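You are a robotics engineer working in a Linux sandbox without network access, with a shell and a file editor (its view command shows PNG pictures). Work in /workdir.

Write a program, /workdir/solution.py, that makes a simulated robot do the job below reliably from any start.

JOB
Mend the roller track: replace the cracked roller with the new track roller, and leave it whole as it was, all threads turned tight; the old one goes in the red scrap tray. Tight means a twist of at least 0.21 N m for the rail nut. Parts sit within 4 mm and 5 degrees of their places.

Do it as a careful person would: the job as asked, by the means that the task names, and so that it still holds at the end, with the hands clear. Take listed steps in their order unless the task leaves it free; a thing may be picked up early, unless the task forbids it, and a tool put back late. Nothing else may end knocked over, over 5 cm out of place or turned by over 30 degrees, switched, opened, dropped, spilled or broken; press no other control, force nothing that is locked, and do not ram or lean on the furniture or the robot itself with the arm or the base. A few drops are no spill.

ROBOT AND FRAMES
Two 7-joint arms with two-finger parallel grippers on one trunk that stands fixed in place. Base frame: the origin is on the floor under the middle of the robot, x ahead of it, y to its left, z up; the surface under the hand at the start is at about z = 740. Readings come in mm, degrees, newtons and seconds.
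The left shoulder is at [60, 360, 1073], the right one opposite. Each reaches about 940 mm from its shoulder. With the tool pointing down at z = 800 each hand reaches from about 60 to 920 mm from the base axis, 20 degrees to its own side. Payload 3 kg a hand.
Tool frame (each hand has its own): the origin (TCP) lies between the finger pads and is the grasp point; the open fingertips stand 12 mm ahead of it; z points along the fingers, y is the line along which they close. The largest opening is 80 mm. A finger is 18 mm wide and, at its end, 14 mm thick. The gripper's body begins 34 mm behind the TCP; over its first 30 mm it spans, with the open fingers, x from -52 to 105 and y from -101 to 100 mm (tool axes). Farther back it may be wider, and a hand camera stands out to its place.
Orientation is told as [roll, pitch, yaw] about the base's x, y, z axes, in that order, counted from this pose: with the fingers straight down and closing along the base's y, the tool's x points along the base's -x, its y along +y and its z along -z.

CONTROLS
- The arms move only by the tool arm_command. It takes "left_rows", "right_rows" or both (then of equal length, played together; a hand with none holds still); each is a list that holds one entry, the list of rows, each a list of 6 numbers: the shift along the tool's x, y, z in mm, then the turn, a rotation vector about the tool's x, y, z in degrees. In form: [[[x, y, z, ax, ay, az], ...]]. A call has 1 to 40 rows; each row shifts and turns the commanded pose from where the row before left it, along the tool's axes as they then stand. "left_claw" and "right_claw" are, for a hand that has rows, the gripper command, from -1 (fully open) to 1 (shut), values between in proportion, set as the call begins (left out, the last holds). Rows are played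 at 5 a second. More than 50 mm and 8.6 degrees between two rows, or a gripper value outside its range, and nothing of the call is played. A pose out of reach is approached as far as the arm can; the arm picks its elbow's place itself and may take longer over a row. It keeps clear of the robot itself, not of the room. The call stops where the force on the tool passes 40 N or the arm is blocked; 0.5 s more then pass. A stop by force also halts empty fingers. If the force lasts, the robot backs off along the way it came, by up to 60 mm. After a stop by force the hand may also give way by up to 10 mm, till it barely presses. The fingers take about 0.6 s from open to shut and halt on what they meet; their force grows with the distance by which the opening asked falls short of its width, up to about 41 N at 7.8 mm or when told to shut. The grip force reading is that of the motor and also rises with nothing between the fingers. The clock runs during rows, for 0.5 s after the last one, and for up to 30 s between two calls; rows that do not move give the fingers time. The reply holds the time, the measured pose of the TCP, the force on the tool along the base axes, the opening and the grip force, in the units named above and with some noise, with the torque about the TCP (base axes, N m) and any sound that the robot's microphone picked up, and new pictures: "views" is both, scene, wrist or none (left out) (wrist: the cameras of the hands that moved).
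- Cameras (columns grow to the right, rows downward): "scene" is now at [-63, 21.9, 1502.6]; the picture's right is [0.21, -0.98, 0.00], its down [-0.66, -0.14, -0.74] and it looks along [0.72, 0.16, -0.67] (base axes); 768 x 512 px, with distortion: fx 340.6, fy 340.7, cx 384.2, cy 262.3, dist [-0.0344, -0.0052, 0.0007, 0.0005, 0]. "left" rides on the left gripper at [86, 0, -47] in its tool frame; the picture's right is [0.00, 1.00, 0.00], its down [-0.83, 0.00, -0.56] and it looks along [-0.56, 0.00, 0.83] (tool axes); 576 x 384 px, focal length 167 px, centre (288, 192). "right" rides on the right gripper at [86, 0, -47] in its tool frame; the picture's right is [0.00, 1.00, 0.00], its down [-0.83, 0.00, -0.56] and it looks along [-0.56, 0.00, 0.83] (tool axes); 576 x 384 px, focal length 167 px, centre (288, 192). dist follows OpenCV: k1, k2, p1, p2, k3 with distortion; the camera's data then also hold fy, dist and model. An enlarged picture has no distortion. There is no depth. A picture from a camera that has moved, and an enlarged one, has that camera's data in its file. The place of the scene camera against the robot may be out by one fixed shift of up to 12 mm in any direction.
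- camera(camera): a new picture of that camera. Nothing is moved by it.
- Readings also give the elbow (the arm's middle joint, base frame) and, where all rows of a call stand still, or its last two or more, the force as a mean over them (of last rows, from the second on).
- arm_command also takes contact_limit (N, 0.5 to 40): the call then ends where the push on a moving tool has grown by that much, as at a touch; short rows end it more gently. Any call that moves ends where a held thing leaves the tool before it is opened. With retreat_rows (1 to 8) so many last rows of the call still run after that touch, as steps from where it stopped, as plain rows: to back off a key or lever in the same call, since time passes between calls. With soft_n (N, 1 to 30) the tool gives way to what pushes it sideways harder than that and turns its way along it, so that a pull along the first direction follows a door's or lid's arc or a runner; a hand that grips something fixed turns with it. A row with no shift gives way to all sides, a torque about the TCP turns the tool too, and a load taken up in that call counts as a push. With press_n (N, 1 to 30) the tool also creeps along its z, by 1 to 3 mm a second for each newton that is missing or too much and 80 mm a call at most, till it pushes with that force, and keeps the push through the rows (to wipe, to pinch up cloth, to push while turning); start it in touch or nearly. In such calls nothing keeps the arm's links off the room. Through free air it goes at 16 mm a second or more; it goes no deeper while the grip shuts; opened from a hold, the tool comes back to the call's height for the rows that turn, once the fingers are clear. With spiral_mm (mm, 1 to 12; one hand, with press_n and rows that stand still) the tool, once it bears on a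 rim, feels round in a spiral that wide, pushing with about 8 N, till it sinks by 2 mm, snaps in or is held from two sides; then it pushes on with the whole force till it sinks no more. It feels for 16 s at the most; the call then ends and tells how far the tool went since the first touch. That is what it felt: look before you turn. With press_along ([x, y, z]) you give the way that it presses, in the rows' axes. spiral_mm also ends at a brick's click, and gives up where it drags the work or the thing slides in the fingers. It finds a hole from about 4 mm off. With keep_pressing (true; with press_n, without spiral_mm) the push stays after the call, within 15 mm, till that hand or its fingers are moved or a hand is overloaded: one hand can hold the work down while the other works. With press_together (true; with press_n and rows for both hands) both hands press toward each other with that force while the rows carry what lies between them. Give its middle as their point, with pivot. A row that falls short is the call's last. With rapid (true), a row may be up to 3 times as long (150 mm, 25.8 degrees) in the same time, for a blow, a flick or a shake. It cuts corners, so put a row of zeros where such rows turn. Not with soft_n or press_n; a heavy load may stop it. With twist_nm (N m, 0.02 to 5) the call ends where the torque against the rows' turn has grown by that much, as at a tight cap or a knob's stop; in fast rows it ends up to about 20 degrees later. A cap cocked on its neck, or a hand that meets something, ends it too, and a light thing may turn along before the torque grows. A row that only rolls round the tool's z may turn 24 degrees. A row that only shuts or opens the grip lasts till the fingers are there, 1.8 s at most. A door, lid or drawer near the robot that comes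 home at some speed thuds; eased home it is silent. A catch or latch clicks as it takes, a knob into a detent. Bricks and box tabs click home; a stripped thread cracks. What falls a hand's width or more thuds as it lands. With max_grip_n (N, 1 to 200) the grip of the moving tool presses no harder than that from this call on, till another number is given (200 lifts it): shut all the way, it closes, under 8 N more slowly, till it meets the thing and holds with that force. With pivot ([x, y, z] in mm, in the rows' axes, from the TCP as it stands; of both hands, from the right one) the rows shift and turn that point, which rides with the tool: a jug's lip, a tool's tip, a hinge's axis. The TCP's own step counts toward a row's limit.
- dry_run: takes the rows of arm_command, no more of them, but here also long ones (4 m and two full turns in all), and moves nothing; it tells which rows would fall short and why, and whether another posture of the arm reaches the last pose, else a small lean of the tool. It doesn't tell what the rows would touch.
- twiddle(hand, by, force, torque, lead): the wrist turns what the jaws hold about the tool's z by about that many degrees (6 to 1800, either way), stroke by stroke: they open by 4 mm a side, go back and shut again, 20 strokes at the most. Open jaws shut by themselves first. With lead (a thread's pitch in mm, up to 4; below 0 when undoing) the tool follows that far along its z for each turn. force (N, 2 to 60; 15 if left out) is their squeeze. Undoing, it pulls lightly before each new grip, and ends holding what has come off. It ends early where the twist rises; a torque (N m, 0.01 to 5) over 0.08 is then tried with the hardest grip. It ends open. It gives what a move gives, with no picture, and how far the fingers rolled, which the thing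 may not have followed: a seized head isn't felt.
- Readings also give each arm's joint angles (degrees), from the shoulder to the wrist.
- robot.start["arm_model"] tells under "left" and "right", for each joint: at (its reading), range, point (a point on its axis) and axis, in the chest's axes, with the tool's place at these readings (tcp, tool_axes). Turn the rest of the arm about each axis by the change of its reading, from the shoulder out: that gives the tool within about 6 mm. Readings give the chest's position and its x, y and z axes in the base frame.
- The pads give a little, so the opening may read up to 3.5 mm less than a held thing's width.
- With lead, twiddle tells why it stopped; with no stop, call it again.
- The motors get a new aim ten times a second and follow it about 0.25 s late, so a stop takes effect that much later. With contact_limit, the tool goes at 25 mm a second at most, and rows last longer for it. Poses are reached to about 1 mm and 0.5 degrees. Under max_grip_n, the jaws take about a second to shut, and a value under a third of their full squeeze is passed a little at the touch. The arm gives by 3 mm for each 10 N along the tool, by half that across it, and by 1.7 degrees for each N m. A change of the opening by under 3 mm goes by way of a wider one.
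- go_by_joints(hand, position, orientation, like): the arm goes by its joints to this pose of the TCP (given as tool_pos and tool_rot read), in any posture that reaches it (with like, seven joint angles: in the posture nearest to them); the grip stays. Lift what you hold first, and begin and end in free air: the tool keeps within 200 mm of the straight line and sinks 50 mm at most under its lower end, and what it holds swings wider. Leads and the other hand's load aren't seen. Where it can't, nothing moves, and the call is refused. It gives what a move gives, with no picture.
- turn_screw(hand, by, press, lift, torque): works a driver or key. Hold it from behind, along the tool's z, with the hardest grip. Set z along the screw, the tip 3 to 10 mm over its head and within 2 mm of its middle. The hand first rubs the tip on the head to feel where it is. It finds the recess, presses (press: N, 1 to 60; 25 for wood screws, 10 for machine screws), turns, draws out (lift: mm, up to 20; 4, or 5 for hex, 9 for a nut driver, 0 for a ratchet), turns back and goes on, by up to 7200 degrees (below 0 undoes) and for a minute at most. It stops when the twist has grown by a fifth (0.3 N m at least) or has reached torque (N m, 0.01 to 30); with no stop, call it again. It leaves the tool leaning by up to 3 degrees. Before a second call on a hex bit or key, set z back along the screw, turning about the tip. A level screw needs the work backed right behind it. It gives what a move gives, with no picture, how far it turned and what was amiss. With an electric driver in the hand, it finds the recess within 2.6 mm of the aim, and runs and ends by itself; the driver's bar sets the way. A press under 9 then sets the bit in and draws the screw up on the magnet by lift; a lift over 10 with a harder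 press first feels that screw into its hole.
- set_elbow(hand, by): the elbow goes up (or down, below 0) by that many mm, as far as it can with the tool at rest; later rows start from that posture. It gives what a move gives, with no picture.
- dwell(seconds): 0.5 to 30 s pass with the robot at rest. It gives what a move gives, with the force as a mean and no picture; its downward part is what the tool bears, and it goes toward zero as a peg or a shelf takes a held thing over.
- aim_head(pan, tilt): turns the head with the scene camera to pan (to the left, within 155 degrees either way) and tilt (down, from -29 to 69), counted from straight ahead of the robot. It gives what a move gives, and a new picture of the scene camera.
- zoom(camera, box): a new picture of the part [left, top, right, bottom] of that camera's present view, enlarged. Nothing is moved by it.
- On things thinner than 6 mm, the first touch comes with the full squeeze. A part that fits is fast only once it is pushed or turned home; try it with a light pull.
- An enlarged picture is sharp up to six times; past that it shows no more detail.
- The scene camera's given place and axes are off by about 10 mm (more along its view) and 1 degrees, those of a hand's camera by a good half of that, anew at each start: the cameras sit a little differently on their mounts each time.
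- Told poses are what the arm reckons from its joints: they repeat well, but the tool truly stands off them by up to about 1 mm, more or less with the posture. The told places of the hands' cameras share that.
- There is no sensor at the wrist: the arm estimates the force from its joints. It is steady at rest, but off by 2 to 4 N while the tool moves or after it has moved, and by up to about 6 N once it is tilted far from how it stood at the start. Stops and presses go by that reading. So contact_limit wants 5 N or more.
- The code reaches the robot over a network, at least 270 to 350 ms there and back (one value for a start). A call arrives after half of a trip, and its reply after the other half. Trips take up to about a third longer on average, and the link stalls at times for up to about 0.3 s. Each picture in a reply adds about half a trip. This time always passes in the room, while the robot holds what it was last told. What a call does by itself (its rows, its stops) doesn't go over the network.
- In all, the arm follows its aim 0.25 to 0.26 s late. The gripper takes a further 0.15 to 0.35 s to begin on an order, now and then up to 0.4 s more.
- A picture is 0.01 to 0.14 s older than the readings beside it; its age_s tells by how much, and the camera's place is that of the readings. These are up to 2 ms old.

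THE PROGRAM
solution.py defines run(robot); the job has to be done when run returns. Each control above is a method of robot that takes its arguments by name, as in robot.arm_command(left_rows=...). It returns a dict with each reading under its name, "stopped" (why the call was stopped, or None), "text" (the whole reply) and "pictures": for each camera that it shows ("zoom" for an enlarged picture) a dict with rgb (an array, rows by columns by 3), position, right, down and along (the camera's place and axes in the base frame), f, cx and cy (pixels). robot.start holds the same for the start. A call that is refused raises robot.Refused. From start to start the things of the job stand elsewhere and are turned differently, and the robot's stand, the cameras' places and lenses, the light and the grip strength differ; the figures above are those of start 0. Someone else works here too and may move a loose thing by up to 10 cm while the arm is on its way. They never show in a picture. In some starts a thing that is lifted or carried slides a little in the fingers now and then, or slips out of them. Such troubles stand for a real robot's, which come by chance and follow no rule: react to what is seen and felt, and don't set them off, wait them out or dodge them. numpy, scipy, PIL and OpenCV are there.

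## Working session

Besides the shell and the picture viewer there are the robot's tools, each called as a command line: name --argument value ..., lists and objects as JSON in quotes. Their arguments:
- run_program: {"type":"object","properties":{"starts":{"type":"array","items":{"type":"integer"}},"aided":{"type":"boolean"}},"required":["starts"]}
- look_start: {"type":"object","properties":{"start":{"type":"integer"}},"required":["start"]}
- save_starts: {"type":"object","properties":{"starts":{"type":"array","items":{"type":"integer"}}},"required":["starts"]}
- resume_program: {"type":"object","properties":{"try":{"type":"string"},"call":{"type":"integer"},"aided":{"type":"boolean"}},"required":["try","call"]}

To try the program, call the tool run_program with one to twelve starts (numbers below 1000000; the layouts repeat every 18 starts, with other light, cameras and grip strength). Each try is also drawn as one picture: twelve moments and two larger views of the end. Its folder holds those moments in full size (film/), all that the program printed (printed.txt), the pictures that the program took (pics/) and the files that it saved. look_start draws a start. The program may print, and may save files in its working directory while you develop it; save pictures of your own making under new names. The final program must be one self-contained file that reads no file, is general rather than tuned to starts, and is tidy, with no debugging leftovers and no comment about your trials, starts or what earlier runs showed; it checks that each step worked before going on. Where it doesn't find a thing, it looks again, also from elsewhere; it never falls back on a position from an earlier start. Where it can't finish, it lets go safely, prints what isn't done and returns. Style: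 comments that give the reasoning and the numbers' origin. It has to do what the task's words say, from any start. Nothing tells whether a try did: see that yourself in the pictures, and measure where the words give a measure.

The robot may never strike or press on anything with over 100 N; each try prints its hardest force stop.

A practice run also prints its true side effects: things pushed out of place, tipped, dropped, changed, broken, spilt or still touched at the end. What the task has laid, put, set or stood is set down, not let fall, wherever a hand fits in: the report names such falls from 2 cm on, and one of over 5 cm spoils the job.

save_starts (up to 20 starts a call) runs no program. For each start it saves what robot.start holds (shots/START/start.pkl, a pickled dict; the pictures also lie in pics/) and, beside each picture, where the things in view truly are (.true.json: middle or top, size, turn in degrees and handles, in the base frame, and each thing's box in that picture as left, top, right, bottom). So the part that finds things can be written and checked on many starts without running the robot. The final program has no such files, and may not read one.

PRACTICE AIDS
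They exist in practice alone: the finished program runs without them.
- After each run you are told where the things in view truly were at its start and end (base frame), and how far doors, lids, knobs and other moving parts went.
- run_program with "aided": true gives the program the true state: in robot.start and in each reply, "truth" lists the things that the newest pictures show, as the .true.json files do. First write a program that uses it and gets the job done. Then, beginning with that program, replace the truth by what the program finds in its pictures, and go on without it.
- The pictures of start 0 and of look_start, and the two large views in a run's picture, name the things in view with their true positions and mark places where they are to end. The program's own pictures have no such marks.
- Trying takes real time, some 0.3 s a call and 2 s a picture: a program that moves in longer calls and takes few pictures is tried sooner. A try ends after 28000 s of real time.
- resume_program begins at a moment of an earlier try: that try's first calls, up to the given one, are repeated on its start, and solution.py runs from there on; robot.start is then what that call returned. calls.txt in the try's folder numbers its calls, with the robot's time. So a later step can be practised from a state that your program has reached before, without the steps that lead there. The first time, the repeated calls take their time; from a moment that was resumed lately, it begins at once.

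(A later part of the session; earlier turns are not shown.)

run_program --starts '[21,22,23,35,27,28,29,31,36,33]' --aided true

```text
start 21: the program ran to its end; ended at 1159 s after 445 calls; force stops 0; side effects: none; picture: runs/024_start21/film.png
truly, at the start (base frame, mm): track roller middle [577.0, 150.0, 785.0], turned -90.0 degrees; track roller middle [463.0, 472.0, 765.0], turned 94.0 degrees; track roller middle [727.0, 150.0, 785.0], turned -90.0 degrees; track roller middle [802.0, 150.0, 785.0], turned -90.0 degrees; guide rail middle [690.0, 265.0, 810.0], turned -90.0 degrees; guide rail middle [690.0, 35.0, 810.0], turned -90.0 degrees; rail nut middle [690.0, 265.0, 839.0], turned -90.0 degrees; rail nut middle [690.0, 35.0, 839.0], turned -90.0 degrees; cracked roller middle [652.0, 150.0, 785.0], turned -90.0 degrees; red scrap tray top [690.0, -220.0, 745.0], turned -90.0 degrees; red scrap tray middle [690.0, -220.0, 760.0], turned -90.0 degrees; roller rest middle [610.0, 470.0, 749.0], turned -90.0 degrees
truly, at the end (base frame, mm): track roller middle [577.0, 150.0, 785.0], turned -90.0 degrees; track roller middle [653.0, 149.0, 785.0], turned 90.0 degrees; track roller middle [727.0, 150.0, 785.0], turned -90.0 degrees; track roller middle [802.0, 150.0, 785.0], turned -90.0 degrees; guide rail middle [690.0, 265.0, 810.0], turned -90.0 degrees; guide rail middle [691.0, 35.0, 810.0], turned -90.0 degrees; rail nut middle [690.0, 265.0, 839.0], turned 38.0 degrees; rail nut middle [690.0, 35.0, 839.0], turned 40.0 degrees; cracked roller middle [693.0, -219.0, 770.0], turned -179.0 degrees; red scrap tray top [690.0, -220.0, 745.0], turned -90.0 degrees
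[203 552s] Setback: the left rail has left the fingers.
[203 552s] Looking for the left rail.
[343 945s] The twist on the left nut is 0.29 N m.
[438 1141s] The twist on the right nut is 0.36 N m.
[441 1145s] The track is mended.

start 22: the program ran to its end; ended at 1028 s after 404 calls; force stops 0; side effects: none; picture: runs/024_start22/film.png
truly, at the start (base frame, mm): track roller middle [578.0, 100.0, 785.0], turned -90.0 degrees; track roller middle [719.0, 300.0, 765.0], turned 1.0 degrees; track roller middle [728.0, 100.0, 785.0], turned -90.0 degrees; track roller middle [803.0, 100.0, 785.0], turned -90.0 degrees; guide rail middle [690.0, 215.0, 810.0], turned -90.0 degrees; guide rail middle [690.0, -15.0, 810.0], turned -90.0 degrees; rail nut middle [690.0, 215.0, 839.0], turned -90.0 degrees; rail nut middle [690.0, -15.0, 839.0], turned -90.0 degrees; cracked roller middle [653.0, 100.0, 785.0], turned -90.0 degrees; red scrap tray top [690.0, -270.0, 745.0], turned -90.0 degrees; red scrap tray middle [690.0, -270.0, 760.0], turned -90.0 degrees; roller rest middle [610.0, 420.0, 749.0], turned -90.0 degrees
truly, at the end (base frame, mm): track roller middle [578.0, 100.0, 785.0], turned -90.0 degrees; track roller middle [653.0, 99.0, 785.0], turned -90.0 degrees; track roller middle [728.0, 100.0, 785.0], turned -90.0 degrees; track roller middle [803.0, 100.0, 785.0], turned -90.0 degrees; guide rail middle [691.0, 214.0, 810.0], turned 90.0 degrees; guide rail middle [689.0, -14.0, 810.0], turned -90.0 degrees; rail nut middle [690.0, 215.0, 839.0], turned -72.0 degrees; rail nut middle [690.0, -15.0, 839.0], turned 117.0 degrees; cracked roller middle [693.0, -270.0, 770.0], turned 180.0 degrees; red scrap tray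 top [690.0, -270.0, 745.0], turned -90.0 degrees
[192 527s] Looking for the left rail.
[318 829s] The twist on the left nut is 0.41 N m.
[397 1010s] The twist on the right nut is 0.52 N m.
[400 1013s] The track is mended.

start 23: the program ran to its end; ended at 1234 s after 500 calls; force stops 0; side effects: none; picture: runs/024_start23/film.png
truly, at the start (base frame, mm): track roller middle [628.0, 150.0, 785.0], turned -90.0 degrees; track roller middle [733.0, 332.0, 765.0], turned -5.0 degrees; track roller middle [778.0, 150.0, 785.0], turned -90.0 degrees; track roller middle [853.0, 150.0, 785.0], turned -90.0 degrees; guide rail middle [740.0, 265.0, 810.0], turned -90.0 degrees; guide rail middle [740.0, 35.0, 810.0], turned -90.0 degrees; rail nut middle [740.0, 265.0, 839.0], turned -90.0 degrees; rail nut middle [740.0, 35.0, 839.0], turned -90.0 degrees; cracked roller middle [703.0, 150.0, 785.0], turned -90.0 degrees; red scrap tray top [740.0, -220.0, 745.0], turned -90.0 degrees; red scrap tray middle [740.0, -220.0, 760.0], turned -90.0 degrees; roller rest middle [660.0, 470.0, 749.0], turned -90.0 degrees
truly, at the end (base frame, mm): track roller middle [628.0, 150.0, 785.0], turned -90.0 degrees; track roller middle [703.0, 149.0, 785.0], turned -90.0 degrees; track roller middle [778.0, 150.0, 785.0], turned -90.0 degrees; track roller middle [853.0, 150.0, 785.0], turned -90.0 degrees; guide rail middle [741.0, 265.0, 810.0], turned -90.0 degrees; guide rail middle [741.0, 35.0, 810.0], turned -90.0 degrees; rail nut middle [740.0, 265.0, 839.0], turned -13.0 degrees; rail nut middle [740.0, 35.0, 839.0], turned 78.0 degrees; cracked roller middle [740.0, -219.0, 770.0], turned -180.0 degrees; red scrap tray top [740.0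, -220.0, 745.0], turned -90.0 degrees
[193 542s] Looking for the left rail.
[249 690s] Setback: the left nut has left the fingers.
[249 690s] Looking for the left nut.
[250 692s] Setback: the left arm was stopped on its way.
[250 692s] Looking for the left nut.
[377 988s] The twist on the left nut is 0.62 N m.
[493 1215s] The twist on the right nut is 0.55 N m.
[496 1219s] The track is mended.

start 35: the program ran to its end; ended at 2635 s after 1455 calls; force stops 1, the hardest at 40 N; side effects: none; picture: runs/024_start35/film.png
truly, at the start (base frame, mm): track roller middle [528.0, 150.0, 785.0], turned -90.0 degrees; track roller middle [630.0, 477.0, 771.0], turned -54.0 degrees; track roller middle [678.0, 150.0, 785.0], turned -90.0 degrees; track roller middle [753.0, 150.0, 785.0], turned -90.0 degrees; guide rail middle [640.0, 265.0, 810.0], turned -90.0 degrees; guide rail middle [640.0, 35.0, 810.0], turned -90.0 degrees; rail nut middle [640.0, 265.0, 839.0], turned -90.0 degrees; rail nut middle [640.0, 35.0, 839.0], turned -90.0 degrees; cracked roller middle [603.0, 150.0, 785.0], turned -90.0 degrees; red scrap tray top [640.0, -220.0, 745.0], turned -90.0 degrees; roller rest middle [630.0, 477.0, 749.0], turned -54.0 degrees; red scrap tray middle [640.0, -220.0, 760.0], turned -90.0 degrees; leaflet middle [843.0, 538.0, 873.0], turned -93.0 degrees
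truly, at the end (base frame, mm): track roller middle [528.0, 150.0, 785.0], turned -90.0 degrees; track roller middle [603.0, 150.0, 785.0], turned -90.0 degrees; track roller middle [678.0, 150.0, 785.0], turned -90.0 degrees; track roller middle [753.0, 150.0, 785.0], turned -90.0 degrees; guide rail middle [640.0, 265.0, 810.0], turned -90.0 degrees; guide rail middle [640.0, 35.0, 810.0], turned -90.0 degrees; rail nut middle [640.0, 264.0, 839.0], turned 34.0 degrees; rail nut middle [417.0, -143.0, 749.0], turned 73.0 degrees; cracked roller middle [643.0, -219.0, 770.0], turned 180.0 degrees; red scrap tray top [640.0, -220.0, 745.0], turned -90.0 degrees
[91 278s] Setback: the right nut has left the fingers.
[91 278s] Looking for the right nut.
[129 396s] Setback: the left rail has left the fingers.
[129 396s] Looking for the left rail.
[278 756s] Setback: the left nut has left the fingers.
[278 756s] Looking for the left nut.
[304 835s] Setback: something is in the way of the left nut.
[316 860s] Looking for the left nut.
[361 1001s] Looking for the left nut.
[415 1132s] The twist on the left nut is 0.26 N m.
[657 1478s] Setback: the left nut doesn't get tight.
[922 1857s] Setback: the left nut doesn't get tight.
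[1187 2242s] Setback: the left nut doesn't get tight.
[1452 2625s] Setback: the left nut doesn't get tight.
[1452 2625s] Not done: couldn't screw the left nut tight.

start 27: the program ran to its end; ended at 932 s after 371 calls; force stops 0; side effects: none; picture: runs/024_start27/film.png
truly, at the start (base frame, mm): track roller middle [628.0, 250.0, 785.0], turned -90.0 degrees; track roller middle [660.0, 606.0, 771.0], turned -63.0 degrees; track roller middle [778.0, 250.0, 785.0], turned -90.0 degrees; track roller middle [853.0, 250.0, 785.0], turned -90.0 degrees; guide rail middle [740.0, 365.0, 810.0], turned -90.0 degrees; guide rail middle [740.0, 135.0, 810.0], turned -90.0 degrees; rail nut middle [740.0, 365.0, 839.0], turned -90.0 degrees; rail nut middle [740.0, 135.0, 839.0], turned -90.0 degrees; cracked roller middle [703.0, 250.0, 785.0], turned -90.0 degrees; red scrap tray top [740.0, -120.0, 745.0], turned -90.0 degrees; red scrap tray middle [740.0, -120.0, 760.0], turned -90.0 degrees
truly, at the end (base frame, mm): track roller middle [628.0, 250.0, 785.0], turned -90.0 degrees; track roller middle [702.0, 250.0, 785.0], turned -90.0 degrees; track roller middle [778.0, 250.0, 785.0], turned -90.0 degrees; track roller middle [853.0, 250.0, 785.0], turned -90.0 degrees; guide rail middle [741.0, 365.0, 810.0], turned -90.0 degrees; guide rail middle [741.0, 134.0, 810.0], turned -90.0 degrees; rail nut middle [740.0, 365.0, 839.0], turned -30.0 degrees; rail nut middle [740.0, 135.0, 839.0], turned -167.0 degrees; cracked roller middle [743.0, -119.0, 770.0], turned -180.0 degrees; red scrap tray top [740.0, -120.0, 745.0], turned -90.0 degrees
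[286 741s] The twist on the left nut is 0.39 N m.
[364 915s] The twist on the right nut is 0.56 N m.
[367 918s] The track is mended.

start 28: the program ran to its end; ended at 1046 s after 432 calls; force stops 0; side effects: none; picture: runs/024_start28/film.png
truly, at the start (base frame, mm): track roller middle [578.0, 150.0, 785.0], turned -90.0 degrees; track roller middle [496.0, 412.0, 771.0], turned -57.0 degrees; track roller middle [728.0, 150.0, 785.0], turned -90.0 degrees; track roller middle [803.0, 150.0, 785.0], turned -90.0 degrees; guide rail middle [690.0, 265.0, 810.0], turned -90.0 degrees; guide rail middle [690.0, 35.0, 810.0], turned -90.0 degrees; rail nut middle [690.0, 265.0, 839.0], turned -90.0 degrees; rail nut middle [690.0, 35.0, 839.0], turned -90.0 degrees; cracked roller middle [653.0, 150.0, 785.0], turned -90.0 degrees; red scrap tray top [690.0, -220.0, 745.0], turned -90.0 degrees; roller rest middle [496.0, 412.0, 749.0], turned -57.0 degrees; red scrap tray middle [690.0, -220.0, 760.0], turned -90.0 degrees
truly, at the end (base frame, mm): track roller middle [578.0, 150.0, 785.0], turned -90.0 degrees; track roller middle [653.0, 150.0, 785.0], turned -90.0 degrees; track roller middle [728.0, 150.0, 785.0], turned -90.0 degrees; track roller middle [803.0, 150.0, 785.0], turned -90.0 degrees; guide rail middle [691.0, 265.0, 810.0], turned -90.0 degrees; guide rail middle [691.0, 35.0, 810.0], turned -90.0 degrees; rail nut middle [690.0, 265.0, 839.0], turned -60.0 degrees; rail nut middle [690.0, 35.0, 839.0], turned -65.0 degrees; cracked roller middle [694.0, -220.0, 770.0], turned -179.0 degrees; red scrap tray top [690.0, -220.0, 745.0], turned -90.0 degrees; roller rest middle [496.0, 412.0, 749.0], turned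 -57.0 degrees
[87 269s] Setback: the right nut has left the fingers.
[87 269s] Looking for the right nut.
[345 846s] The twist on the left nut is 0.51 N m.
[425 1028s] The twist on the right nut is 0.46 N m.
[428 1032s] The track is mended.

start 29: the program ran to its end; ended at 1115 s after 460 calls; force stops 0; side effects: none; picture: runs/024_start29/film.png
truly, at the start (base frame, mm): track roller middle [577.0, 200.0, 785.0], turned -90.0 degrees; track roller middle [409.0, 410.0, 765.0], turned 67.0 degrees; track roller middle [727.0, 200.0, 785.0], turned -90.0 degrees; track roller middle [802.0, 200.0, 785.0], turned -90.0 degrees; guide rail middle [690.0, 315.0, 810.0], turned -90.0 degrees; guide rail middle [690.0, 85.0, 810.0], turned -90.0 degrees; rail nut middle [690.0, 315.0, 839.0], turned -90.0 degrees; rail nut middle [690.0, 85.0, 839.0], turned -90.0 degrees; cracked roller middle [652.0, 200.0, 785.0], turned -90.0 degrees; red scrap tray top [690.0, -170.0, 745.0], turned -90.0 degrees; roller rest middle [610.0, 520.0, 749.0], turned -90.0 degrees; red scrap tray middle [690.0, -170.0, 760.0], turned -90.0 degrees
truly, at the end (base frame, mm): track roller middle [577.0, 200.0, 785.0], turned -90.0 degrees; track roller middle [652.0, 200.0, 785.0], turned 90.0 degrees; track roller middle [727.0, 200.0, 785.0], turned -90.0 degrees; track roller middle [802.0, 200.0, 785.0], turned -90.0 degrees; guide rail middle [691.0, 315.0, 810.0], turned -90.0 degrees; guide rail middle [690.0, 85.0, 810.0], turned -90.0 degrees; rail nut middle [690.0, 315.0, 839.0], turned 46.0 degrees; rail nut middle [690.0, 85.0, 839.0], turned 122.0 degrees; cracked roller middle [693.0, -168.0, 770.0], turned -180.0 degrees; red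 scrap tray top [690.0, -170.0, 745.0], turned -90.0 degrees; roller rest middle [610.0, 520.0, 749.0], turned -90.0 degrees
[149 422s] Setback: the cracked roller has left the fingers.
[149 422s] Looking for the cracked roller.
[208 561s] Looking for the left rail.
[355 891s] The twist on the left nut is 0.43 N m.
[453 1098s] The twist on the right nut is 0.43 N m.
[456 1102s] The track is mended.

start 31: the program ran to its end; ended at 1044 s after 393 calls; force stops 1, the hardest at 40 N; side effects: none; picture: runs/024_start31/film.png
truly, at the start (base frame, mm): track roller middle [528.0, 50.0, 785.0], turned -90.0 degrees; track roller middle [669.0, 325.0, 765.0], turned 74.0 degrees; track roller middle [678.0, 50.0, 785.0], turned -90.0 degrees; track roller middle [753.0, 50.0, 785.0], turned -90.0 degrees; guide rail middle [640.0, 165.0, 810.0], turned -90.0 degrees; guide rail middle [640.0, -65.0, 810.0], turned -90.0 degrees; rail nut middle [640.0, 165.0, 839.0], turned -90.0 degrees; rail nut middle [640.0, -65.0, 839.0], turned -90.0 degrees; cracked roller middle [603.0, 50.0, 785.0], turned -90.0 degrees; red scrap tray top [640.0, -320.0, 745.0], turned -90.0 degrees; roller rest middle [560.0, 370.0, 749.0], turned -90.0 degrees; red scrap tray middle [640.0, -320.0, 760.0], turned -90.0 degrees
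truly, at the end (base frame, mm): track roller middle [528.0, 50.0, 785.0], turned -90.0 degrees; track roller middle [602.0, 50.0, 785.0], turned 90.0 degrees; track roller middle [678.0, 50.0, 785.0], turned -90.0 degrees; track roller middle [753.0, 50.0, 785.0], turned -90.0 degrees; guide rail middle [640.0, 165.0, 810.0], turned -90.0 degrees; guide rail middle [641.0, -66.0, 810.0], turned -90.0 degrees; rail nut middle [640.0, 165.0, 839.0], turned -27.0 degrees; rail nut middle [640.0, -65.0, 839.0], turned -7.0 degrees; cracked roller middle [642.0, -320.0, 770.0], turned -180.0 degrees; red scrap tray top [640.0, -320.0, 745.0], turned -90.0 degrees
[308 840s] The twist on the left nut is 0.45 N m.
[386 1024s] The twist on the right nut is 0.30 N m.
[389 1028s] The track is mended.

start 36: the program ran to its end; ended at 945 s after 391 calls; force stops 0; side effects: none; picture: runs/024_start36/film.png
truly, at the start (base frame, mm): track roller middle [628.0, 200.0, 785.0], turned -90.0 degrees; track roller middle [571.0, 489.0, 771.0], turned -103.0 degrees; track roller middle [778.0, 200.0, 785.0], turned -90.0 degrees; track roller middle [853.0, 200.0, 785.0], turned -90.0 degrees; guide rail middle [740.0, 315.0, 810.0], turned -90.0 degrees; guide rail middle [740.0, 85.0, 810.0], turned -90.0 degrees; rail nut middle [740.0, 315.0, 839.0], turned -90.0 degrees; rail nut middle [740.0, 85.0, 839.0], turned -90.0 degrees; cracked roller middle [703.0, 200.0, 785.0], turned -90.0 degrees; red scrap tray top [740.0, -170.0, 745.0], turned -90.0 degrees; red scrap tray middle [740.0, -170.0, 760.0], turned -90.0 degrees; roller rest middle [571.0, 489.0, 749.0], turned -103.0 degrees
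truly, at the end (base frame, mm): track roller middle [628.0, 200.0, 785.0], turned -90.0 degrees; track roller middle [702.0, 200.0, 785.0], turned -90.0 degrees; track roller middle [778.0, 200.0, 785.0], turned -90.0 degrees; track roller middle [853.0, 200.0, 785.0], turned -90.0 degrees; guide rail middle [740.0, 315.0, 810.0], turned -90.0 degrees; guide rail middle [741.0, 85.0, 810.0], turned -90.0 degrees; rail nut middle [740.0, 315.0, 839.0], turned 48.0 degrees; rail nut middle [740.0, 85.0, 839.0], turned -171.0 degrees; cracked roller middle [741.0, -169.0, 770.0], turned -180.0 degrees; red scrap tray top [740.0, -170.0, 745.0], turned -90.0 degrees; roller rest middle [571.0, 489.0, 749.0], turned -103.0 degrees
[305 755s] The twist on the left nut is 0.57 N m.
[384 928s] The twist on the right nut is 0.32 N m.
[387 931s] The track is mended.

start 33: the program ran to its end; ended at 1034 s after 410 calls; force stops 0; side effects: none; picture: runs/024_start33/film.png
truly, at the start (base frame, mm): track roller middle [627.0, 150.0, 785.0], turned -90.0 degrees; track roller middle [490.0, 252.0, 765.0], turned 102.0 degrees; track roller middle [777.0, 150.0, 785.0], turned -90.0 degrees; track roller middle [852.0, 150.0, 785.0], turned -90.0 degrees; guide rail middle [740.0, 265.0, 810.0], turned -90.0 degrees; guide rail middle [740.0, 35.0, 810.0], turned -90.0 degrees; rail nut middle [740.0, 265.0, 839.0], turned -90.0 degrees; rail nut middle [740.0, 35.0, 839.0], turned -90.0 degrees; cracked roller middle [702.0, 150.0, 785.0], turned -90.0 degrees; red scrap tray top [740.0, -220.0, 745.0], turned -90.0 degrees; roller rest middle [660.0, 470.0, 749.0], turned -90.0 degrees; red scrap tray middle [740.0, -220.0, 760.0],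 turned -90.0 degrees
truly, at the end (base frame, mm): track roller middle [627.0, 150.0, 785.0], turned -90.0 degrees; track roller middle [703.0, 150.0, 785.0], turned 90.0 degrees; track roller middle [777.0, 150.0, 785.0], turned -90.0 degrees; track roller middle [852.0, 150.0, 785.0], turned -90.0 degrees; guide rail middle [740.0, 265.0, 810.0], turned -90.0 degrees; guide rail middle [740.0, 34.0, 810.0], turned -90.0 degrees; rail nut middle [740.0, 265.0, 839.0], turned 43.0 degrees; rail nut middle [740.0, 35.0, 839.0], turned -157.0 degrees; cracked roller middle [740.0, -219.0, 770.0], turned -180.0 degrees; red scrap tray top [740.0, -220.0, 745.0], turned -90.0 degrees
[322 823s] The twist on the left nut is 0.53 N m.
[402 1014s] The twist on the right nut is 0.55 N m.
[405 1017s] The track is mended.
```

```bash
cd /workdir && cat dev/lg.sh; W=230 dev/lg.sh 024_start35 272 420 | grep -v "match.* 0\.[0-4]" | cut -c1-230 | awk 'NR<=400' | grep -v "^\[3[2-4][0-9]" | head -150
```

```text
#!/bin/sh
# dev/lg.sh run from to [grep pattern]
awk -v a=$2 -v b=$3 '{n=substr($1,2)+0} n>=a&&n<=b' /workdir/runs/$1/log.txt | grep -E "${4:-.}" | sed -E "s/, / /g; s/ +/ /g; s/'//g; s/(left|right)_//g; s/arm_com //; s/-0\. /0 /g; s/\. / /g; s/\.0([] ])/\1/g; s/ from \[[^]]*\]//; s/contact_limit/cl/; s/(left|right) joints allow[^]]*]//g; s/stopped in row ([0-9]+) \((left|right) hand\):/STOP\1/" | cut -c1-${W:-200}
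[272 734] ## Next: screw the left nut tight.
[273 742] l {rows: 32 claw: -0.05} [497.4 460.9 817.8] [0 -0.1 -30.1] [-0.3 0.5 -0.2] 41.9 0.1 tz 0.03 j7 -35.7  stops so far: 1 the hardest at 40 N
[274 742] match rail nut [v274_left] 0.81 [498.3 463.7 749.5 0 -0.1 56.5] TRUE [499 463 749] yaw -3 tilt 0
[275 744] l {rows: 3} [498 463.4 801.8] [0 -0.1 -30.1] [-0.2 0.1 -0.1] 41.9 0.2 tz 0.21 j7 -33.2  stops so far: 1 the hardest at 40 N
[276 747] l {rows: 12 cl: 9.0} [498.2 463.9 755.9] [0 -0.1 -30.1] [0.8 -0.2 -0.1] 41.9 0 tz 0.1 j7 -29.6  stops so far: 1 the hardest at 40 N
[277 749] l {rows: 4 max_grip_n: 200 claw: 1.0} [498.2 463.9 755.8] [0 -0.1 -30.1] [0.6 0.4 0] 29.1 40.1 tz 0.1 j7 -29.6  stops so far: 1 the hardest at 40 N
[278 756] l {rows: 32 cl: 14.0} [498 463.3 872.5] [-0.1 -0.1 -30.1] [-1 0.7 0.1] 0 27.2 tz 0.08 j7 -40.8  heard: thud stops so far: 1 the hardest at 40 N STOP31 the held thing left the tool; the commanded pose is now the measured 
[278 756] ## Setback: the left nut has left the fingers.
[278 756] ## Looking for the left nut.
[279 760] l {rows: 15} [483.3 415.2 970.9] [-0.1 -0.2 67.8] [0.8 0.6 0.4] 0 26.9 tz 0.06 j7 54.8  stops so far: 1 the hardest at 40 N
[281 764] l {rows: 14} [456 489.6 970.5] [-0.1 -0.1 -26.8] [-0.7 0.7 0] 0 27.6 tz 0 j7 -46.9  stops so far: 1 the hardest at 40 N
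[283 768] l {rows: 16} [534.5 497.5 970.3] [-0.3 -0.1 -133.8] [0.7 1.1 0] 0 27.3 tz -0.03 j7 -149.7  stops so far: 1 the hardest at 40 N
[284 768] match rail nut [v280_left v282_left v284_left] 0.73 [499.9 462.8 750.7 -5.9 -16.8 10.4] TRUE [499 463 749] yaw -25 tilt 0
[284 768] match rail nut [v280_left v282_left v284_left] 0.69 [498 464.5 752.1 0.7 19.6 -58.8] TRUE [499 463 749] yaw -25 tilt 0
[284 768] match rail nut [v280_left v282_left v284_left] 0.71 [498.3 464.2 755.1 132.9 -13.8 8 ] TRUE [499 463 749] yaw -25 tilt 0
[284 768] match rail nut [v280_left v282_left v284_left] 0.63 [ 500 464.6 750.1 -114.3 -16.7 17.6] TRUE [499 463 749] yaw -25 tilt 0
[284 768] match rail nut [v280_left v282_left v284_left] 0.62 [496.3 458.1 750.7 -62 -10 -26.5] TRUE [499 463 749] yaw -25 tilt 0
[284 768] match rail nut [v280_left v282_left v284_left] 0.68 [498.2 463 755.3 176.3 -14.3 10.7] TRUE [499 463 749] yaw -25 tilt 0
[284 768] match rail nut [v280_left v282_left v284_left] 0.69 [ 499 462.7 757.2 -178.8 18.1 -58.1] TRUE [499 463 749] yaw -25 tilt 0
[285 781] l {rows: 3} [537.1 496.8 970.6] [-0.3 0 -133.7] [-0.7 0.5 -0.4] 0 27.4 tz -0.07 j7 -149.4  stops so far: 1 the hardest at 40 N
[287 785] l {rows: 16} [457.7 488.8 970.4] [0.2 -0.3 -26.9] [1.4 0.9 0.1] 0 27.6 tz -0.02 j7 -46.8  stops so far: 1 the hardest at 40 N
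[289 789] l {rows: 14} [485.3 415 969.9] [-0.1 0 67.1] [-0.6 1.3 0] 0 27.3 tz 0.17 j7 54.3  stops so far: 1 the hardest at 40 N
[290 789] match rail nut [v286_left v288_left v290_left] 0.89 [499.2 463.2 748.5 0 0.8 5.4] TRUE [499 463 749] yaw -25 tilt 0
[290 789] match rail nut [v286_left v288_left v290_left] 0.88 [ 499.3 463.3 754.5 -179.9 0.8 5.3] TRUE [499 463 749] yaw -25 tilt 0
[290 789] match rail nut [v286_left v288_left v290_left] 0.88 [499.3 463.3 748.5 0 0.7 5.2] TRUE [499 463 749] yaw -25 tilt 0
[290 789] match rail nut [v286_left v288_left v290_left] 0.89 [499.2 463.3 748.5 0.6 0.6 35.3] TRUE [499 463 749] yaw -25 tilt 0
[290 789] match rail nut [v286_left v288_left v290_left] 0.89 [499.2 463.2 748.5 0.9 0 95.4] TRUE [499 463 749] yaw -25 tilt 0
[290 789] match rail nut [v286_left v288_left v290_left] 0.89 [499.3 463.2 748.5 0.6 -0.2 125.3] TRUE [499 463 749] yaw -25 tilt 0
[290 789] match rail nut [v286_left v288_left v290_left] 0.54 [500.1 464 748.4 20.3 -1.7 -42.7] TRUE [499 463 749] yaw -25 tilt 0
[290 789] match rail nut [v286_left v288_left v290_left] 0.88 [499.3 463.3 754.5 180 0.8 5.3] TRUE [499 463 749] yaw -25 tilt 0
[290 789] match rail nut [v286_left v288_left v290_left] 0.88 [ 499.3 463.3 754.5 -179.7 0.5 35.4] TRUE [499 463 749] yaw -25 tilt 0
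[290 789] match rail nut [v286_left v288_left v290_left] 0.84 [499.3 463.2 754.5 180 -0.4 125.7] TRUE [499 463 749] yaw -25 tilt 0
[290 789] match rail nut [v286_left v288_left v290_left] 0.86 [ 499.3 463.3 754.5 179.8 -0.6 -175.3] TRUE [499 463 749] yaw -25 tilt 0
[290 789] match rail nut [v286_left v288_left v290_left] 0.90 [ 499.3 463.2 754.5 179.4 -0.6 -144.6] TRUE [499 463 749] yaw -25 tilt 0
[290 789] match rail nut [v286_left v288_left v290_left] 0.89 [499.3 463.3 754.5 179.1 0 -84.6] TRUE [499 463 749] yaw -25 tilt 0
[291 809] l {rows: 17 claw: -0.05} [497 464.9 822] [0 -20.3 -30] [-0.4 1.3 -0.4] 42.1 0 tz -0.1 j7 -74.5  stops so far: 1 the hardest at 40 N
[292 809] match rail nut [v292_left] 0.82 [ 498.5 463 754.9 179.4 -0.6 -144.4] TRUE [499 463 749] yaw -25 tilt 0
[293 810] l {rows: 2} [495.6 464.8 806.6] [0.2 -20 -30] [-0.6 2 0.3] 42.1 0.1 tz 0.1 j7 -74.5  stops so far: 1 the hardest at 40 N
[294 814] l {rows: 12 cl: 9.0} [496.1 464.5 761.8] [0.2 -20 -30.1] [0.5 0.4 0.3] 42.1 0.1 tz -0.06 j7 -76  stops so far: 1 the hardest at 40 N
[295 816] l {rows: 4 max_grip_n: 200 claw: 1.0} [496 464.6 761.8] [0.2 -20 -30] [0.2 0.8 -0.1] 28.9 39.7 tz -0.08 j7 -76  stops so far: 1 the hardest at 40 N
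[296 818] l {rows: 7 cl: 14.0} [495.8 464.5 786] [0.2 -20 -30] [0.1 0 0.2] 28.9 40.5 tz 0.07 j7 -74.4  stops so far: 1 the hardest at 40 N
[297 819] l dwell {seconds: 0.5} [496 464.4 786] [0.2 -20 -30] [0.3 -0.3 0.2] 28.9 40.4 tz 0.06 j7 -74.4 stops so far: 1 the hardest at 40 N
[298 819] match rail nut [v298_left] 0.74 [498.1 463 779.2 179.7 0.7 155.6] TRUE [499 462 773] yaw -25 tilt 0
[298 819] held left nut [ 0.1 -7.3 -19.3]
[299 829] l {rows: 39} [623 368.7 782.1] [0.3 59.7 90.2] [-1.7 0.2 0.3] 28.9 39.9 tz 0.27 j7 28.5  stops so far: 1 the hardest at 40 N
[300 830] l dwell {seconds: 0.5} [622.9 368.7 782.1] [0.3 59.7 90.2] [-2.1 0.1 0.2] 28.9 39.6 tz 0.3 j7 28.6 stops so far: 1 the hardest at 40 N
[301 830] match rail nut [v301_left] 0.76 [623 362.8 777.9 154.3 -77.6 -63.8] TRUE [623 357 776] yaw 117 tilt 80
[301 830] held left nut [ 0.6 -7.2 -19.2]
[302 832] l {rows: 1} [624 367.7 781.6] [0.3 59.7 90.3] [-0.8 0.1 0.2] 28.9 40 tz 0.22 j7 28.7  stops so far: 1 the hardest at 40 N
[303 834] l {rows: 9 cl: 7.0} [624.5 367.9 767.7] [0.2 59.5 90.2] [-0.8 -1.7 2.3] 28.9 39.6 tz 0.21 j7 27.9  stops so far: 1 the hardest at 40 N STOP8 the force on the tool changed by as much as was asked; the commanded pose now l
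[304 835] l {rows: 4 cl: 7.0} [624.5 367.6 767.5] [0.1 59.3 90.1] [-0.6 -1.8 3.7] 28.9 39.3 tz 0.13 j7 27.9  stops so far: 1 the hardest at 40 N STOP3 the force on the tool changed by as much as was asked; the commanded pose now l
[304 835] ## Setback: something is in the way of the left nut.
[305 839] l {rows: 13 cl: 14.0} [623.9 367.8 815.5] [0 59.6 90] [-1 -0.6 0.6] 28.9 40.2 tz 0.08 j7 30.7  stops so far: 1 the hardest at 40 N
[306 840] l dwell {seconds: 0.5} [623.9 367.8 815.5] [-0.1 59.6 89.9] [-0.8 -0.6 0.6] 28.9 39.8 tz 0.13 j7 30.7 stops so far: 1 the hardest at 40 N
[307 840] match rail nut [v307_left] 0.68 [624.2 360.9 809 161 -81.5 -70.7] TRUE [624 356 809] yaw 116 tilt 80
[307 840] held left nut [ 2.2 -9.2 -22.4]
[308 844] l {rows: 10} [525.8 377.7 785.9] [0.1 54.9 90.1] [-0.3 0.7 0.8] 28.9 39.6 tz -0.01 j7 20.9  stops so far: 1 the hardest at 40 N
[309 845] l dwell {seconds: 0.5} [525.7 377.7 785.9] [0.1 54.9 90.1] [-0.5 0.3 0.7] 28.9 40.2 tz 0.01 j7 20.9 stops so far: 1 the hardest at 40 N
[310 845] match rail nut [v310_left] 0.74 [ 526 371.6 781.3 -178.9 -77.4 -91.1] TRUE [526 366 778] yaw 109 tilt 75
[310 845] held left nut [ 0.2 -7.6 -22.5]
[311 847] l {rows: 1} [524.9 377.3 785.6] [0.1 54.9 90.1] [-0.1 -0.4 1.4] 28.9 39.8 tz -0.12 j7 20.8  stops so far: 1 the hardest at 40 N
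[312 850] l {rows: 10 cl: 7.0} [525.1 377.1 762.9] [0.1 54.4 90.2] [0.1 0.9 2.3] 28.9 39.6 tz 0.03 j7 19.1  stops so far: 1 the hardest at 40 N STOP10 the force on the tool changed by as much as was asked; the commanded pose now l
[313 851] l {rows: 1 claw: -0.02} [525 377.1 762.9] [0.2 54.4 90.2] [-0.2 0.7 1.8] 40.9 0 tz 0.06 j7 19.1  stops so far: 1 the hardest at 40 N
[314 852] l {rows: 4} [524.9 376 808.2] [0.1 54.3 90.2] [-0.9 -0.2 -0.4] 40.9 0 tz 0.18 j7 23  stops so far: 1 the hardest at 40 N
[315 860] l {rows: 35 claw: -0.05} [525 370.8 823.8] [0.5 -20.2 -90.2] [-0.4 -0.3 -0.6] 41.9 0.1 tz 0.1 j7 -121.8  stops so far: 1 the hardest at 40 N
[316 860] ## Looking for the left nut.
[317 864] l {rows: 12} [567.1 396.4 969.3] [0 0.1 -145.9] [0 0.5 -1.5] 41.9 0.1 tz 0.02 j7 -149.4  stops so far: 1 the hardest at 40 N
[319 869] l {rows: 16} [488.7 406.3 969.1] [0.1 -0.2 -38.9] [0.7 1 -1.2] 41.9 0.1 tz 0.09 j7 -50.8  stops so far: 1 the hardest at 40 N
[350 969] l dwell {seconds: 0.5} [544.6 388.5 897] [0 -0.2 -179.6] [-0.3 0.7 -0.2] 28.2 40 tz 0.07 j7 -180.1 stops so far: 1 the hardest at 40 N
[351 969] match rail nut [v351_left] 0.75 [541.3 388.6 890.5 73.4 -74.5 106.2] TRUE [547 388 890] yaw 91 tilt 90
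[351 969] held left nut [ 3.2 -6.5 -85.4]
[352 978] l {rows: 40} [393.2 375.5 812.9] [-0.1 34.5 -2.7] [0.7 -1.3 0.6] 28.2 39.2 tz -0.04 j7 -28.5  stops so far: 1 the hardest at 40 N
[353 984] l {rows: 24} [526 374.6 783.8] [-0.5 52.7 89.6] [0.4 -0.8 1] 28.2 39.7 tz -0.04 j7 15.2  stops so far: 1 the hardest at 40 N
[354 985] l dwell {seconds: 0.5} [525.9 374.5 783.9] [-0.5 52.7 89.5] [0.5 -0.7 1.4] 28.2 40.4 tz -0.03 j7 15.2 stops so far: 1 the hardest at 40 N
[355 985] match rail nut [v355_left] 0.77 [526.2 371.5 776.7 8.7 -30.9 72.6] TRUE [526 368 782] yaw -71 tilt 143
[355 985] held left nut [ 3.9 -6.8 -84.7]
[356 987] l {rows: 1} [525 374.6 783.9] [0.4 52.2 90.3] [-0.3 -0.6 0.5] 28.2 39.3 tz -0.05 j7 15.8  stops so far: 1 the hardest at 40 N
[357 990] l {rows: 9 cl: 7.0} [525.1 374.9 759.1] [0.4 52.3 90.3] [-1.3 0 1] 28.2 40.1 tz 0.3 j7 14.1  stops so far: 1 the hardest at 40 N
[358 991] l {rows: 1 claw: -0.01} [525 374.9 759.2] [0.4 52.3 90.3] [-1 -0.1 1.5] 40.2 0.2 tz 0.23 j7 14.1  stops so far: 1 the hardest at 40 N
[359 993] l {rows: 4} [525 374.6 804.4] [0.4 52.2 90.3] [-1.1 -0.2 1.1] 40.2 0.1 tz 0.32 j7 16.8  stops so far: 1 the hardest at 40 N
[360 1001] l {rows: 35 claw: -0.05} [525 372.5 818.4] [-0.1 -20 -89.6] [-0.7 0.7 -0.1] 42.1 0 tz 0.12 j7 -143.8  stops so far: 1 the hardest at 40 N
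[361 1001] ## Looking for the left nut.
[362 1005] l {rows: 12} [567.4 398.3 969.8] [0 0 -145.8] [-1.4 -0.1 -1.5] 42.1 0 tz 0.12 j7 -153.8  stops so far: 1 the hardest at 40 N
[364 1009] l {rows: 16} [489 406.1 970] [0 0.2 -39] [-0.6 0.3 -0.8] 42.1 0.1 tz -0.11 j7 -31.1  stops so far: 1 the hardest at 40 N
[366 1013] l {rows: 14} [500.7 328.2 969.5] [-0.2 0.1 56] [0.1 0.9 0.7] 42.1 0.1 tz 0.13 j7 69.2  stops so far: 1 the hardest at 40 N
[367 1013] match rail nut [v363_left v365_left v367_left] 0.65 [526.9 379.6 743 2.2 -1.9 40.8] TRUE [527 379 749] yaw -84 tilt 180
[367 1013] match rail nut [v363_left v365_left v367_left] 0.77 [527 380.1 743.1 -0.1 7.4 -86.1] TRUE [527 379 749] yaw -84 tilt 180
[367 1013] match rail nut [v363_left v365_left v367_left] 0.66 [ 526.9 379.1 748.6 -177.5 -4.7 42.3] TRUE [527 379 749] yaw -84 tilt 180
[367 1013] match rail nut [v363_left v365_left v367_left] 0.79 [527.1 379.3 748.8 179.8 3.3 -85.4] TRUE [527 379 749] yaw -84 tilt 180
[368 1022] l {rows: 3} [504 335.2 969.7] [-0.1 0 56.7] [0.6 0.3 1.2] 42.1 0.1 tz 0.07 j7 69  stops so far: 1 the hardest at 40 N
[370 1026] l {rows: 14} [490.6 413.1 969.8] [0.1 -0.4 -37.9] [-0.2 0.7 0.3] 42.1 0 tz 0.23 j7 -23.5  stops so far: 1 the hardest at 40 N
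[372 1030] l {rows: 16} [569.2 406.2 970.2] [0.1 -0.1 -145.1] [-0.7 -0.2 0.3] 42.1 0 tz 0.13 j7 -118.1  stops so far: 1 the hardest at 40 N
[373 1030] match rail nut [v369_left v371_left v373_left] 0.72 [526.8 379.6 742.9 -1 -0.2 5.5] TRUE [527 379 749] yaw -84 tilt 180
[373 1030] match rail nut [v369_left v371_left v373_left] 0.72 [526.8 379.7 748.9 179.1 -0.2 5.4] TRUE [527 379 749] yaw -84 tilt 180
[373 1030] match rail nut [v369_left v371_left v373_left] 0.72 [526.8 379.8 742.8 4.7 1.1 -23.6] TRUE [527 379 749] yaw -84 tilt 180
[373 1030] match rail nut [v369_left v371_left v373_left] 0.59 [526.7 380.2 742.9 7.8 -4.7 41 ] TRUE [527 379 749] yaw -84 tilt 180
[373 1030] match rail nut [v369_left v371_left v373_left] 0.69 [526.7 379.5 742.8 3.5 2 95.6] TRUE [527 379 749] yaw -84 tilt 180
[373 1030] match rail nut [v369_left v371_left v373_left] 0.72 [526.7 379.5 742.8 3.5 0.5 125.7] TRUE [527 379 749] yaw -84 tilt 180
[373 1030] match rail nut [v369_left v371_left v373_left] 0.71 [ 526.8 379.5 742.8 5.5 1 -175.4] TRUE [527 379 749] yaw -84 tilt 180
[373 1030] match rail nut [v369_left v371_left v373_left] 0.68 [526.9 379.6 742.9 1.5 -1 -84.5] TRUE [527 379 749] yaw -84 tilt 180
[373 1030] match rail nut [v369_left v371_left v373_left] 0.69 [526.7 380 748.7 174.4 -1.2 4.6] TRUE [527 379 749] yaw -84 tilt 180
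[373 1030] match rail nut [v369_left v371_left v373_left] 0.66 [526.6 379.7 748.9 177.5 1.1 95.5] TRUE [527 379 749] yaw -84 tilt 180
[373 1030] match rail nut [v369_left v371_left v373_left] 0.66 [526.7 379.3 748.8 174.1 -1.8 158 ] TRUE [527 379 749] yaw -84 tilt 180
[373 1030] match rail nut [v369_left v371_left v373_left] 0.60 [ 527.3 379.6 748.8 172.5 -4.4 -140.2] TRUE [527 379 749] yaw -84 tilt 180
[373 1030] match rail nut [v369_left v371_left v373_left] 0.71 [527.1 379.8 748.8 176.1 -2.1 -84.8] TRUE [527 379 749] yaw -84 tilt 180
[373 1030] match rail nut [v369_left v371_left v373_left] 0.71 [527.1 379.8 748.8 175.6 -0.3 -54.3] TRUE [527 379 749] yaw -84 tilt 180
[374 1057] l {rows: 15 claw: -0.05} [526.8 380.4 812.7] [0 0.1 -45] [-0.3 0.1 0.3] 42.1 0 tz 0.19 j7 -14.8  stops so far: 1 the hardest at 40 N
[375 1057] match rail nut [v375_left] 0.77 [526.8 379.2 743.5 -1 -0.2 4.9] TRUE [527 379 749] yaw -84 tilt 180
[376 1059] l {rows: 2} [527.1 379.4 798.1] [0 0.1 -45.1] [-0.4 0.3 0.5] 42.1 0.1 tz 0.27 j7 -12.7  stops so far: 1 the hardest at 40 N
[377 1062] l {rows: 12 cl: 9.0} [526.9 379.5 753.8] [-0.1 0.1 -45.1] [-1.2 0.7 -0.4] 42.1 0.1 tz -0.08 j7 -6.9  stops so far: 1 the hardest at 40 N
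[378 1064] l {rows: 4 max_grip_n: 200 claw: 1.0} [526.7 379.5 753.9] [0 0.1 -45.1] [-1.9 0.6 -0.6] 28.5 40.2 tz -0.03 j7 -6.9  stops so far: 1 the hardest at 40 N
[379 1072] l {rows: 34 cl: 14.0} [526.8 378.5 886.5] [0 0.1 -45.1] [-0.9 -0.8 0.4] 28.5 39.7 tz 0.26 j7 -27  stops so far: 1 the hardest at 40 N
[380 1073] l dwell {seconds: 0.5} [526.8 378.9 886.4] [0 0.1 -45.1] [-0.8 -0.4 0.1] 28.5 40.2 tz 0.3 j7 -27 stops so far: 1 the hardest at 40 N
[381 1073] match rail nut [v381_left] 0.69 [527.1 378.4 875.8 0 -0.2 -54.9] TRUE [527 379 882] yaw -85 tilt 180
[381 1073] held left nut [ 0.6 -10.6 -0.3]
[382 1077] l {rows: 13} [639.6 265.1 886.9] [0 0 35.6] [-0.9 0.8 -1.3] 28.6 39.8 tz 0.04 j7 62.8  stops so far: 1 the hardest at 40 N
[383 1078] l dwell {seconds: 0.5} [639.6 265.4 886.9] [0 0 35.5] [0 0 -1.3] 28.6 39.9 tz 0.14 j7 62.8 stops so far: 1 the hardest at 40 N
[384 1078] match rail nut [v384_left] 0.63 [640.5 266 876.7 0 -0.3 45.5] TRUE [640 266 882] yaw -15 tilt 180
[384 1078] held left nut [ 1.1 -10.2 -0.3]
[385 1080] l {rows: 1} [639.7 264.7 887.6] [-0.2 0.7 36.1] [1.1 -0.2 -0.2] 28.6 40 tz 0.06 j7 62.6  stops so far: 1 the hardest at 40 N
[386 1083] l {rows: 12 cl: 7.0} [639.6 264.5 854.1] [-0.2 0.7 36] [1.2 0.6 1.1] 28.6 40 tz 0.17 j7 64.6  stops so far: 1 the hardest at 40 N
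[387 1085] l dwell {seconds: 0.5} [639.6 264.5 854.1] [-0.2 0.7 36] [0.7 0.1 1] 28.6 39.7 tz 0.16 j7 64.6 stops so far: 1 the hardest at 40 N
[388 1085] held left nut [ 0.5 -10.5 -0.6]
[389 1087] l {rows: 1 claw: -0.01} [639.6 264.5 854.2] [-0.2 0.7 36] [0.1 -0.3 1] 40.6 0 tz 0.11 j7 64.6  stops so far: 1 the hardest at 40 N
[390 1089] l {rows: 4} [638.8 264.3 898.7] [-0.2 0.6 36] [-1 0.3 1.2] 40.6 0.1 tz -0.09 j7 62.2  stops so far: 1 the hardest at 40 N
[391 1092] l {rows: 15 claw: -0.05} [639.1 264.4 910.3] [0.5 0.2 -60.1] [-0.2 1 -0.6] 41.5 0 tz 0.03 j7 -24.7  stops so far: 1 the hardest at 40 N
[393 1098] l {rows: 19 claw: -0.05} [639.3 264.4 879.7] [-0.1 -0.1 74.8] [-0.2 -0.7 1] 41.5 0 tz 0.21 j7 99  stops so far: 1 the hardest at 40 N
[394 1099] l {rows: 2} [639.3 264.4 879.6] [0 -0.1 74.8] [0.2 0 0.6] 41.5 0 tz 0.22 j7 99  stops so far: 1 the hardest at 40 N
[395 1102] l {rows: 9 cl: 9.0} [639.2 264.2 845.6] [-0.1 -0.1 74.7] [-0.1 -0.3 1.9] 41.5 0.1 tz 0.15 j7 100.9  stops so far: 1 the hardest at 40 N
[396 1107] l {rows: 16 max_grip_n: 18 twist_nm: 0.2 claw: 1.0} [639.9 264.5 845.8] [-0.2 0.2 144.6] [3.8 -0.8 0.4] 29.4 15.7 tz 0.24 j7 -166.5  stops so far: 1 the hardest at 40 N
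[397 1112] l {rows: 15 claw: -0.05} [639.1 264.5 846.1] [0 0 50.6] [0 -0.1 -0.6] 42.4 0 tz 0.05 j7 79.9  stops so far: 1 the hardest at 40 N
[398 1112] l {rows: 1} [639.3 264.9 846.1] [0 -0.1 44] [0.1 1 -0.8] 42.4 0.1 tz 0.01 j7 73.9  stops so far: 1 the hardest at 40 N
[399 1114] l {rows: 1} [639.3 264.8 846.2] [0 -0.1 38.1] [-0.4 -0.7 0.6] 42.4 0 tz -0.12 j7 68.5  stops so far: 1 the hardest at 40 N
[400 1114] l {rows: 1} [639.3 264.8 846.4] [0 -0.1 32.2] [-0.8 1.2 -0.2] 42.4 0 tz -0.1 j7 63.1  stops so far: 1 the hardest at 40 N
[401 1116] l {rows: 1} [639.2 264.5 845.1] [0 -0.1 26.4] [0.6 0.6 0.2] 42.4 0 tz 0.03 j7 57.9  stops so far: 1 the hardest at 40 N
[402 1118] l {rows: 4 max_grip_n: 35 claw: 1.0} [639.2 264.9 845.2] [0 -0.1 26.3] [0 1 1.1] 29.1 31.6 tz 0.14 j7 57.8  stops so far: 1 the hardest at 40 N
[403 1119] l {rows: 1} [639.2 265 845.2] [0 -0.1 20.1] [0.5 0.4 0.5] 29.1 32 tz 0.08 j7 52  stops so far: 1 the hardest at 40 N
[404 1120] l {rows: 1} [639.2 264.5 845.2] [0 -0.1 14.2] [-0.4 0.5 0.4] 29.1 31.4 tz 0.13 j7 46.8  stops so far: 1 the hardest at 40 N
[405 1121] l {rows: 1} [639.2 264.7 845.3] [0.1 -0.2 8.5] [-1.2 1.3 0.1] 29.1 30.7 tz -0.03 j7 42.2  stops so far: 1 the hardest at 40 N
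[406 1122] l {rows: 1} [639.3 264.7 845.3] [0.1 -0.1 2.4] [-0.8 -0.2 -0.1] 29.1 31.4 tz 0.17 j7 36.5  stops so far: 1 the hardest at 40 N
[407 1123] l {rows: 1} [639.2 264.5 845.4] [0.1 -0.1 -3.5] [-0.3 -0.1 -0.4] 29.1 31.8 tz 0.09 j7 31.1  stops so far: 1 the hardest at 40 N
[408 1124] l {rows: 1} [639.3 264.6 845.3] [0.2 -0.2 -9.8] [-0.5 -0.1 0.8] 29.1 31.2 tz 0.06 j7 25.4  stops so far: 1 the hardest at 40 N
[409 1125] l {rows: 1} [639.3 264.6 845.3] [0.1 -0.2 -15.8] [0 -0.4 0.4] 29.1 31.8 tz -0.03 j7 19.9  stops so far: 1 the hardest at 40 N
[410 1126] l {rows: 1} [639.3 264.5 845.2] [0.2 -0.2 -21.7] [-0.2 0.3 -0.9] 29.1 31.4 tz 0.08 j7 15.1  stops so far: 1 the hardest at 40 N
[411 1127] l {rows: 1} [639.3 264.7 845.2] [0.2 -0.1 -27.6] [0.6 -0.1 -0.4] 29.1 31.5 tz 0.28 j7 9.7  stops so far: 1 the hardest at 40 N
[412 1128] l {rows: 1} [639.3 264.6 845.2] [0.2 -0.1 -33.6] [-1.1 2.6 0.5] 29.1 32 tz 0.06 j7 4.2  stops so far: 1 the hardest at 40 N
[413 1129] l {rows: 1} [639.4 264.6 845.2] [0.2 -0.2 -39.6] [0.2 0.3 0.4] 29.1 32.1 tz 0.09 j7 -1.4  stops so far: 1 the hardest at 40 N
[414 1130] l {rows: 1} [639.4 264.8 845.2] [0.3 -0.1 -45.9] [-0.8 0.2 1.6] 29.1 31.2 tz 0.29 j7 -7.3  stops so far: 1 the hardest at 40 N
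[415 1132] l {rows: 1 claw: -0.05} [639.4 264.8 845.2] [0.3 -0.1 -45.9] [-0.7 -0.3 1.3] 42.1 0 tz 0.33 j7 -7.2  stops so far: 1 the hardest at 40 N
[415 1132] ## The twist on the left nut is 0.26 N m.
```

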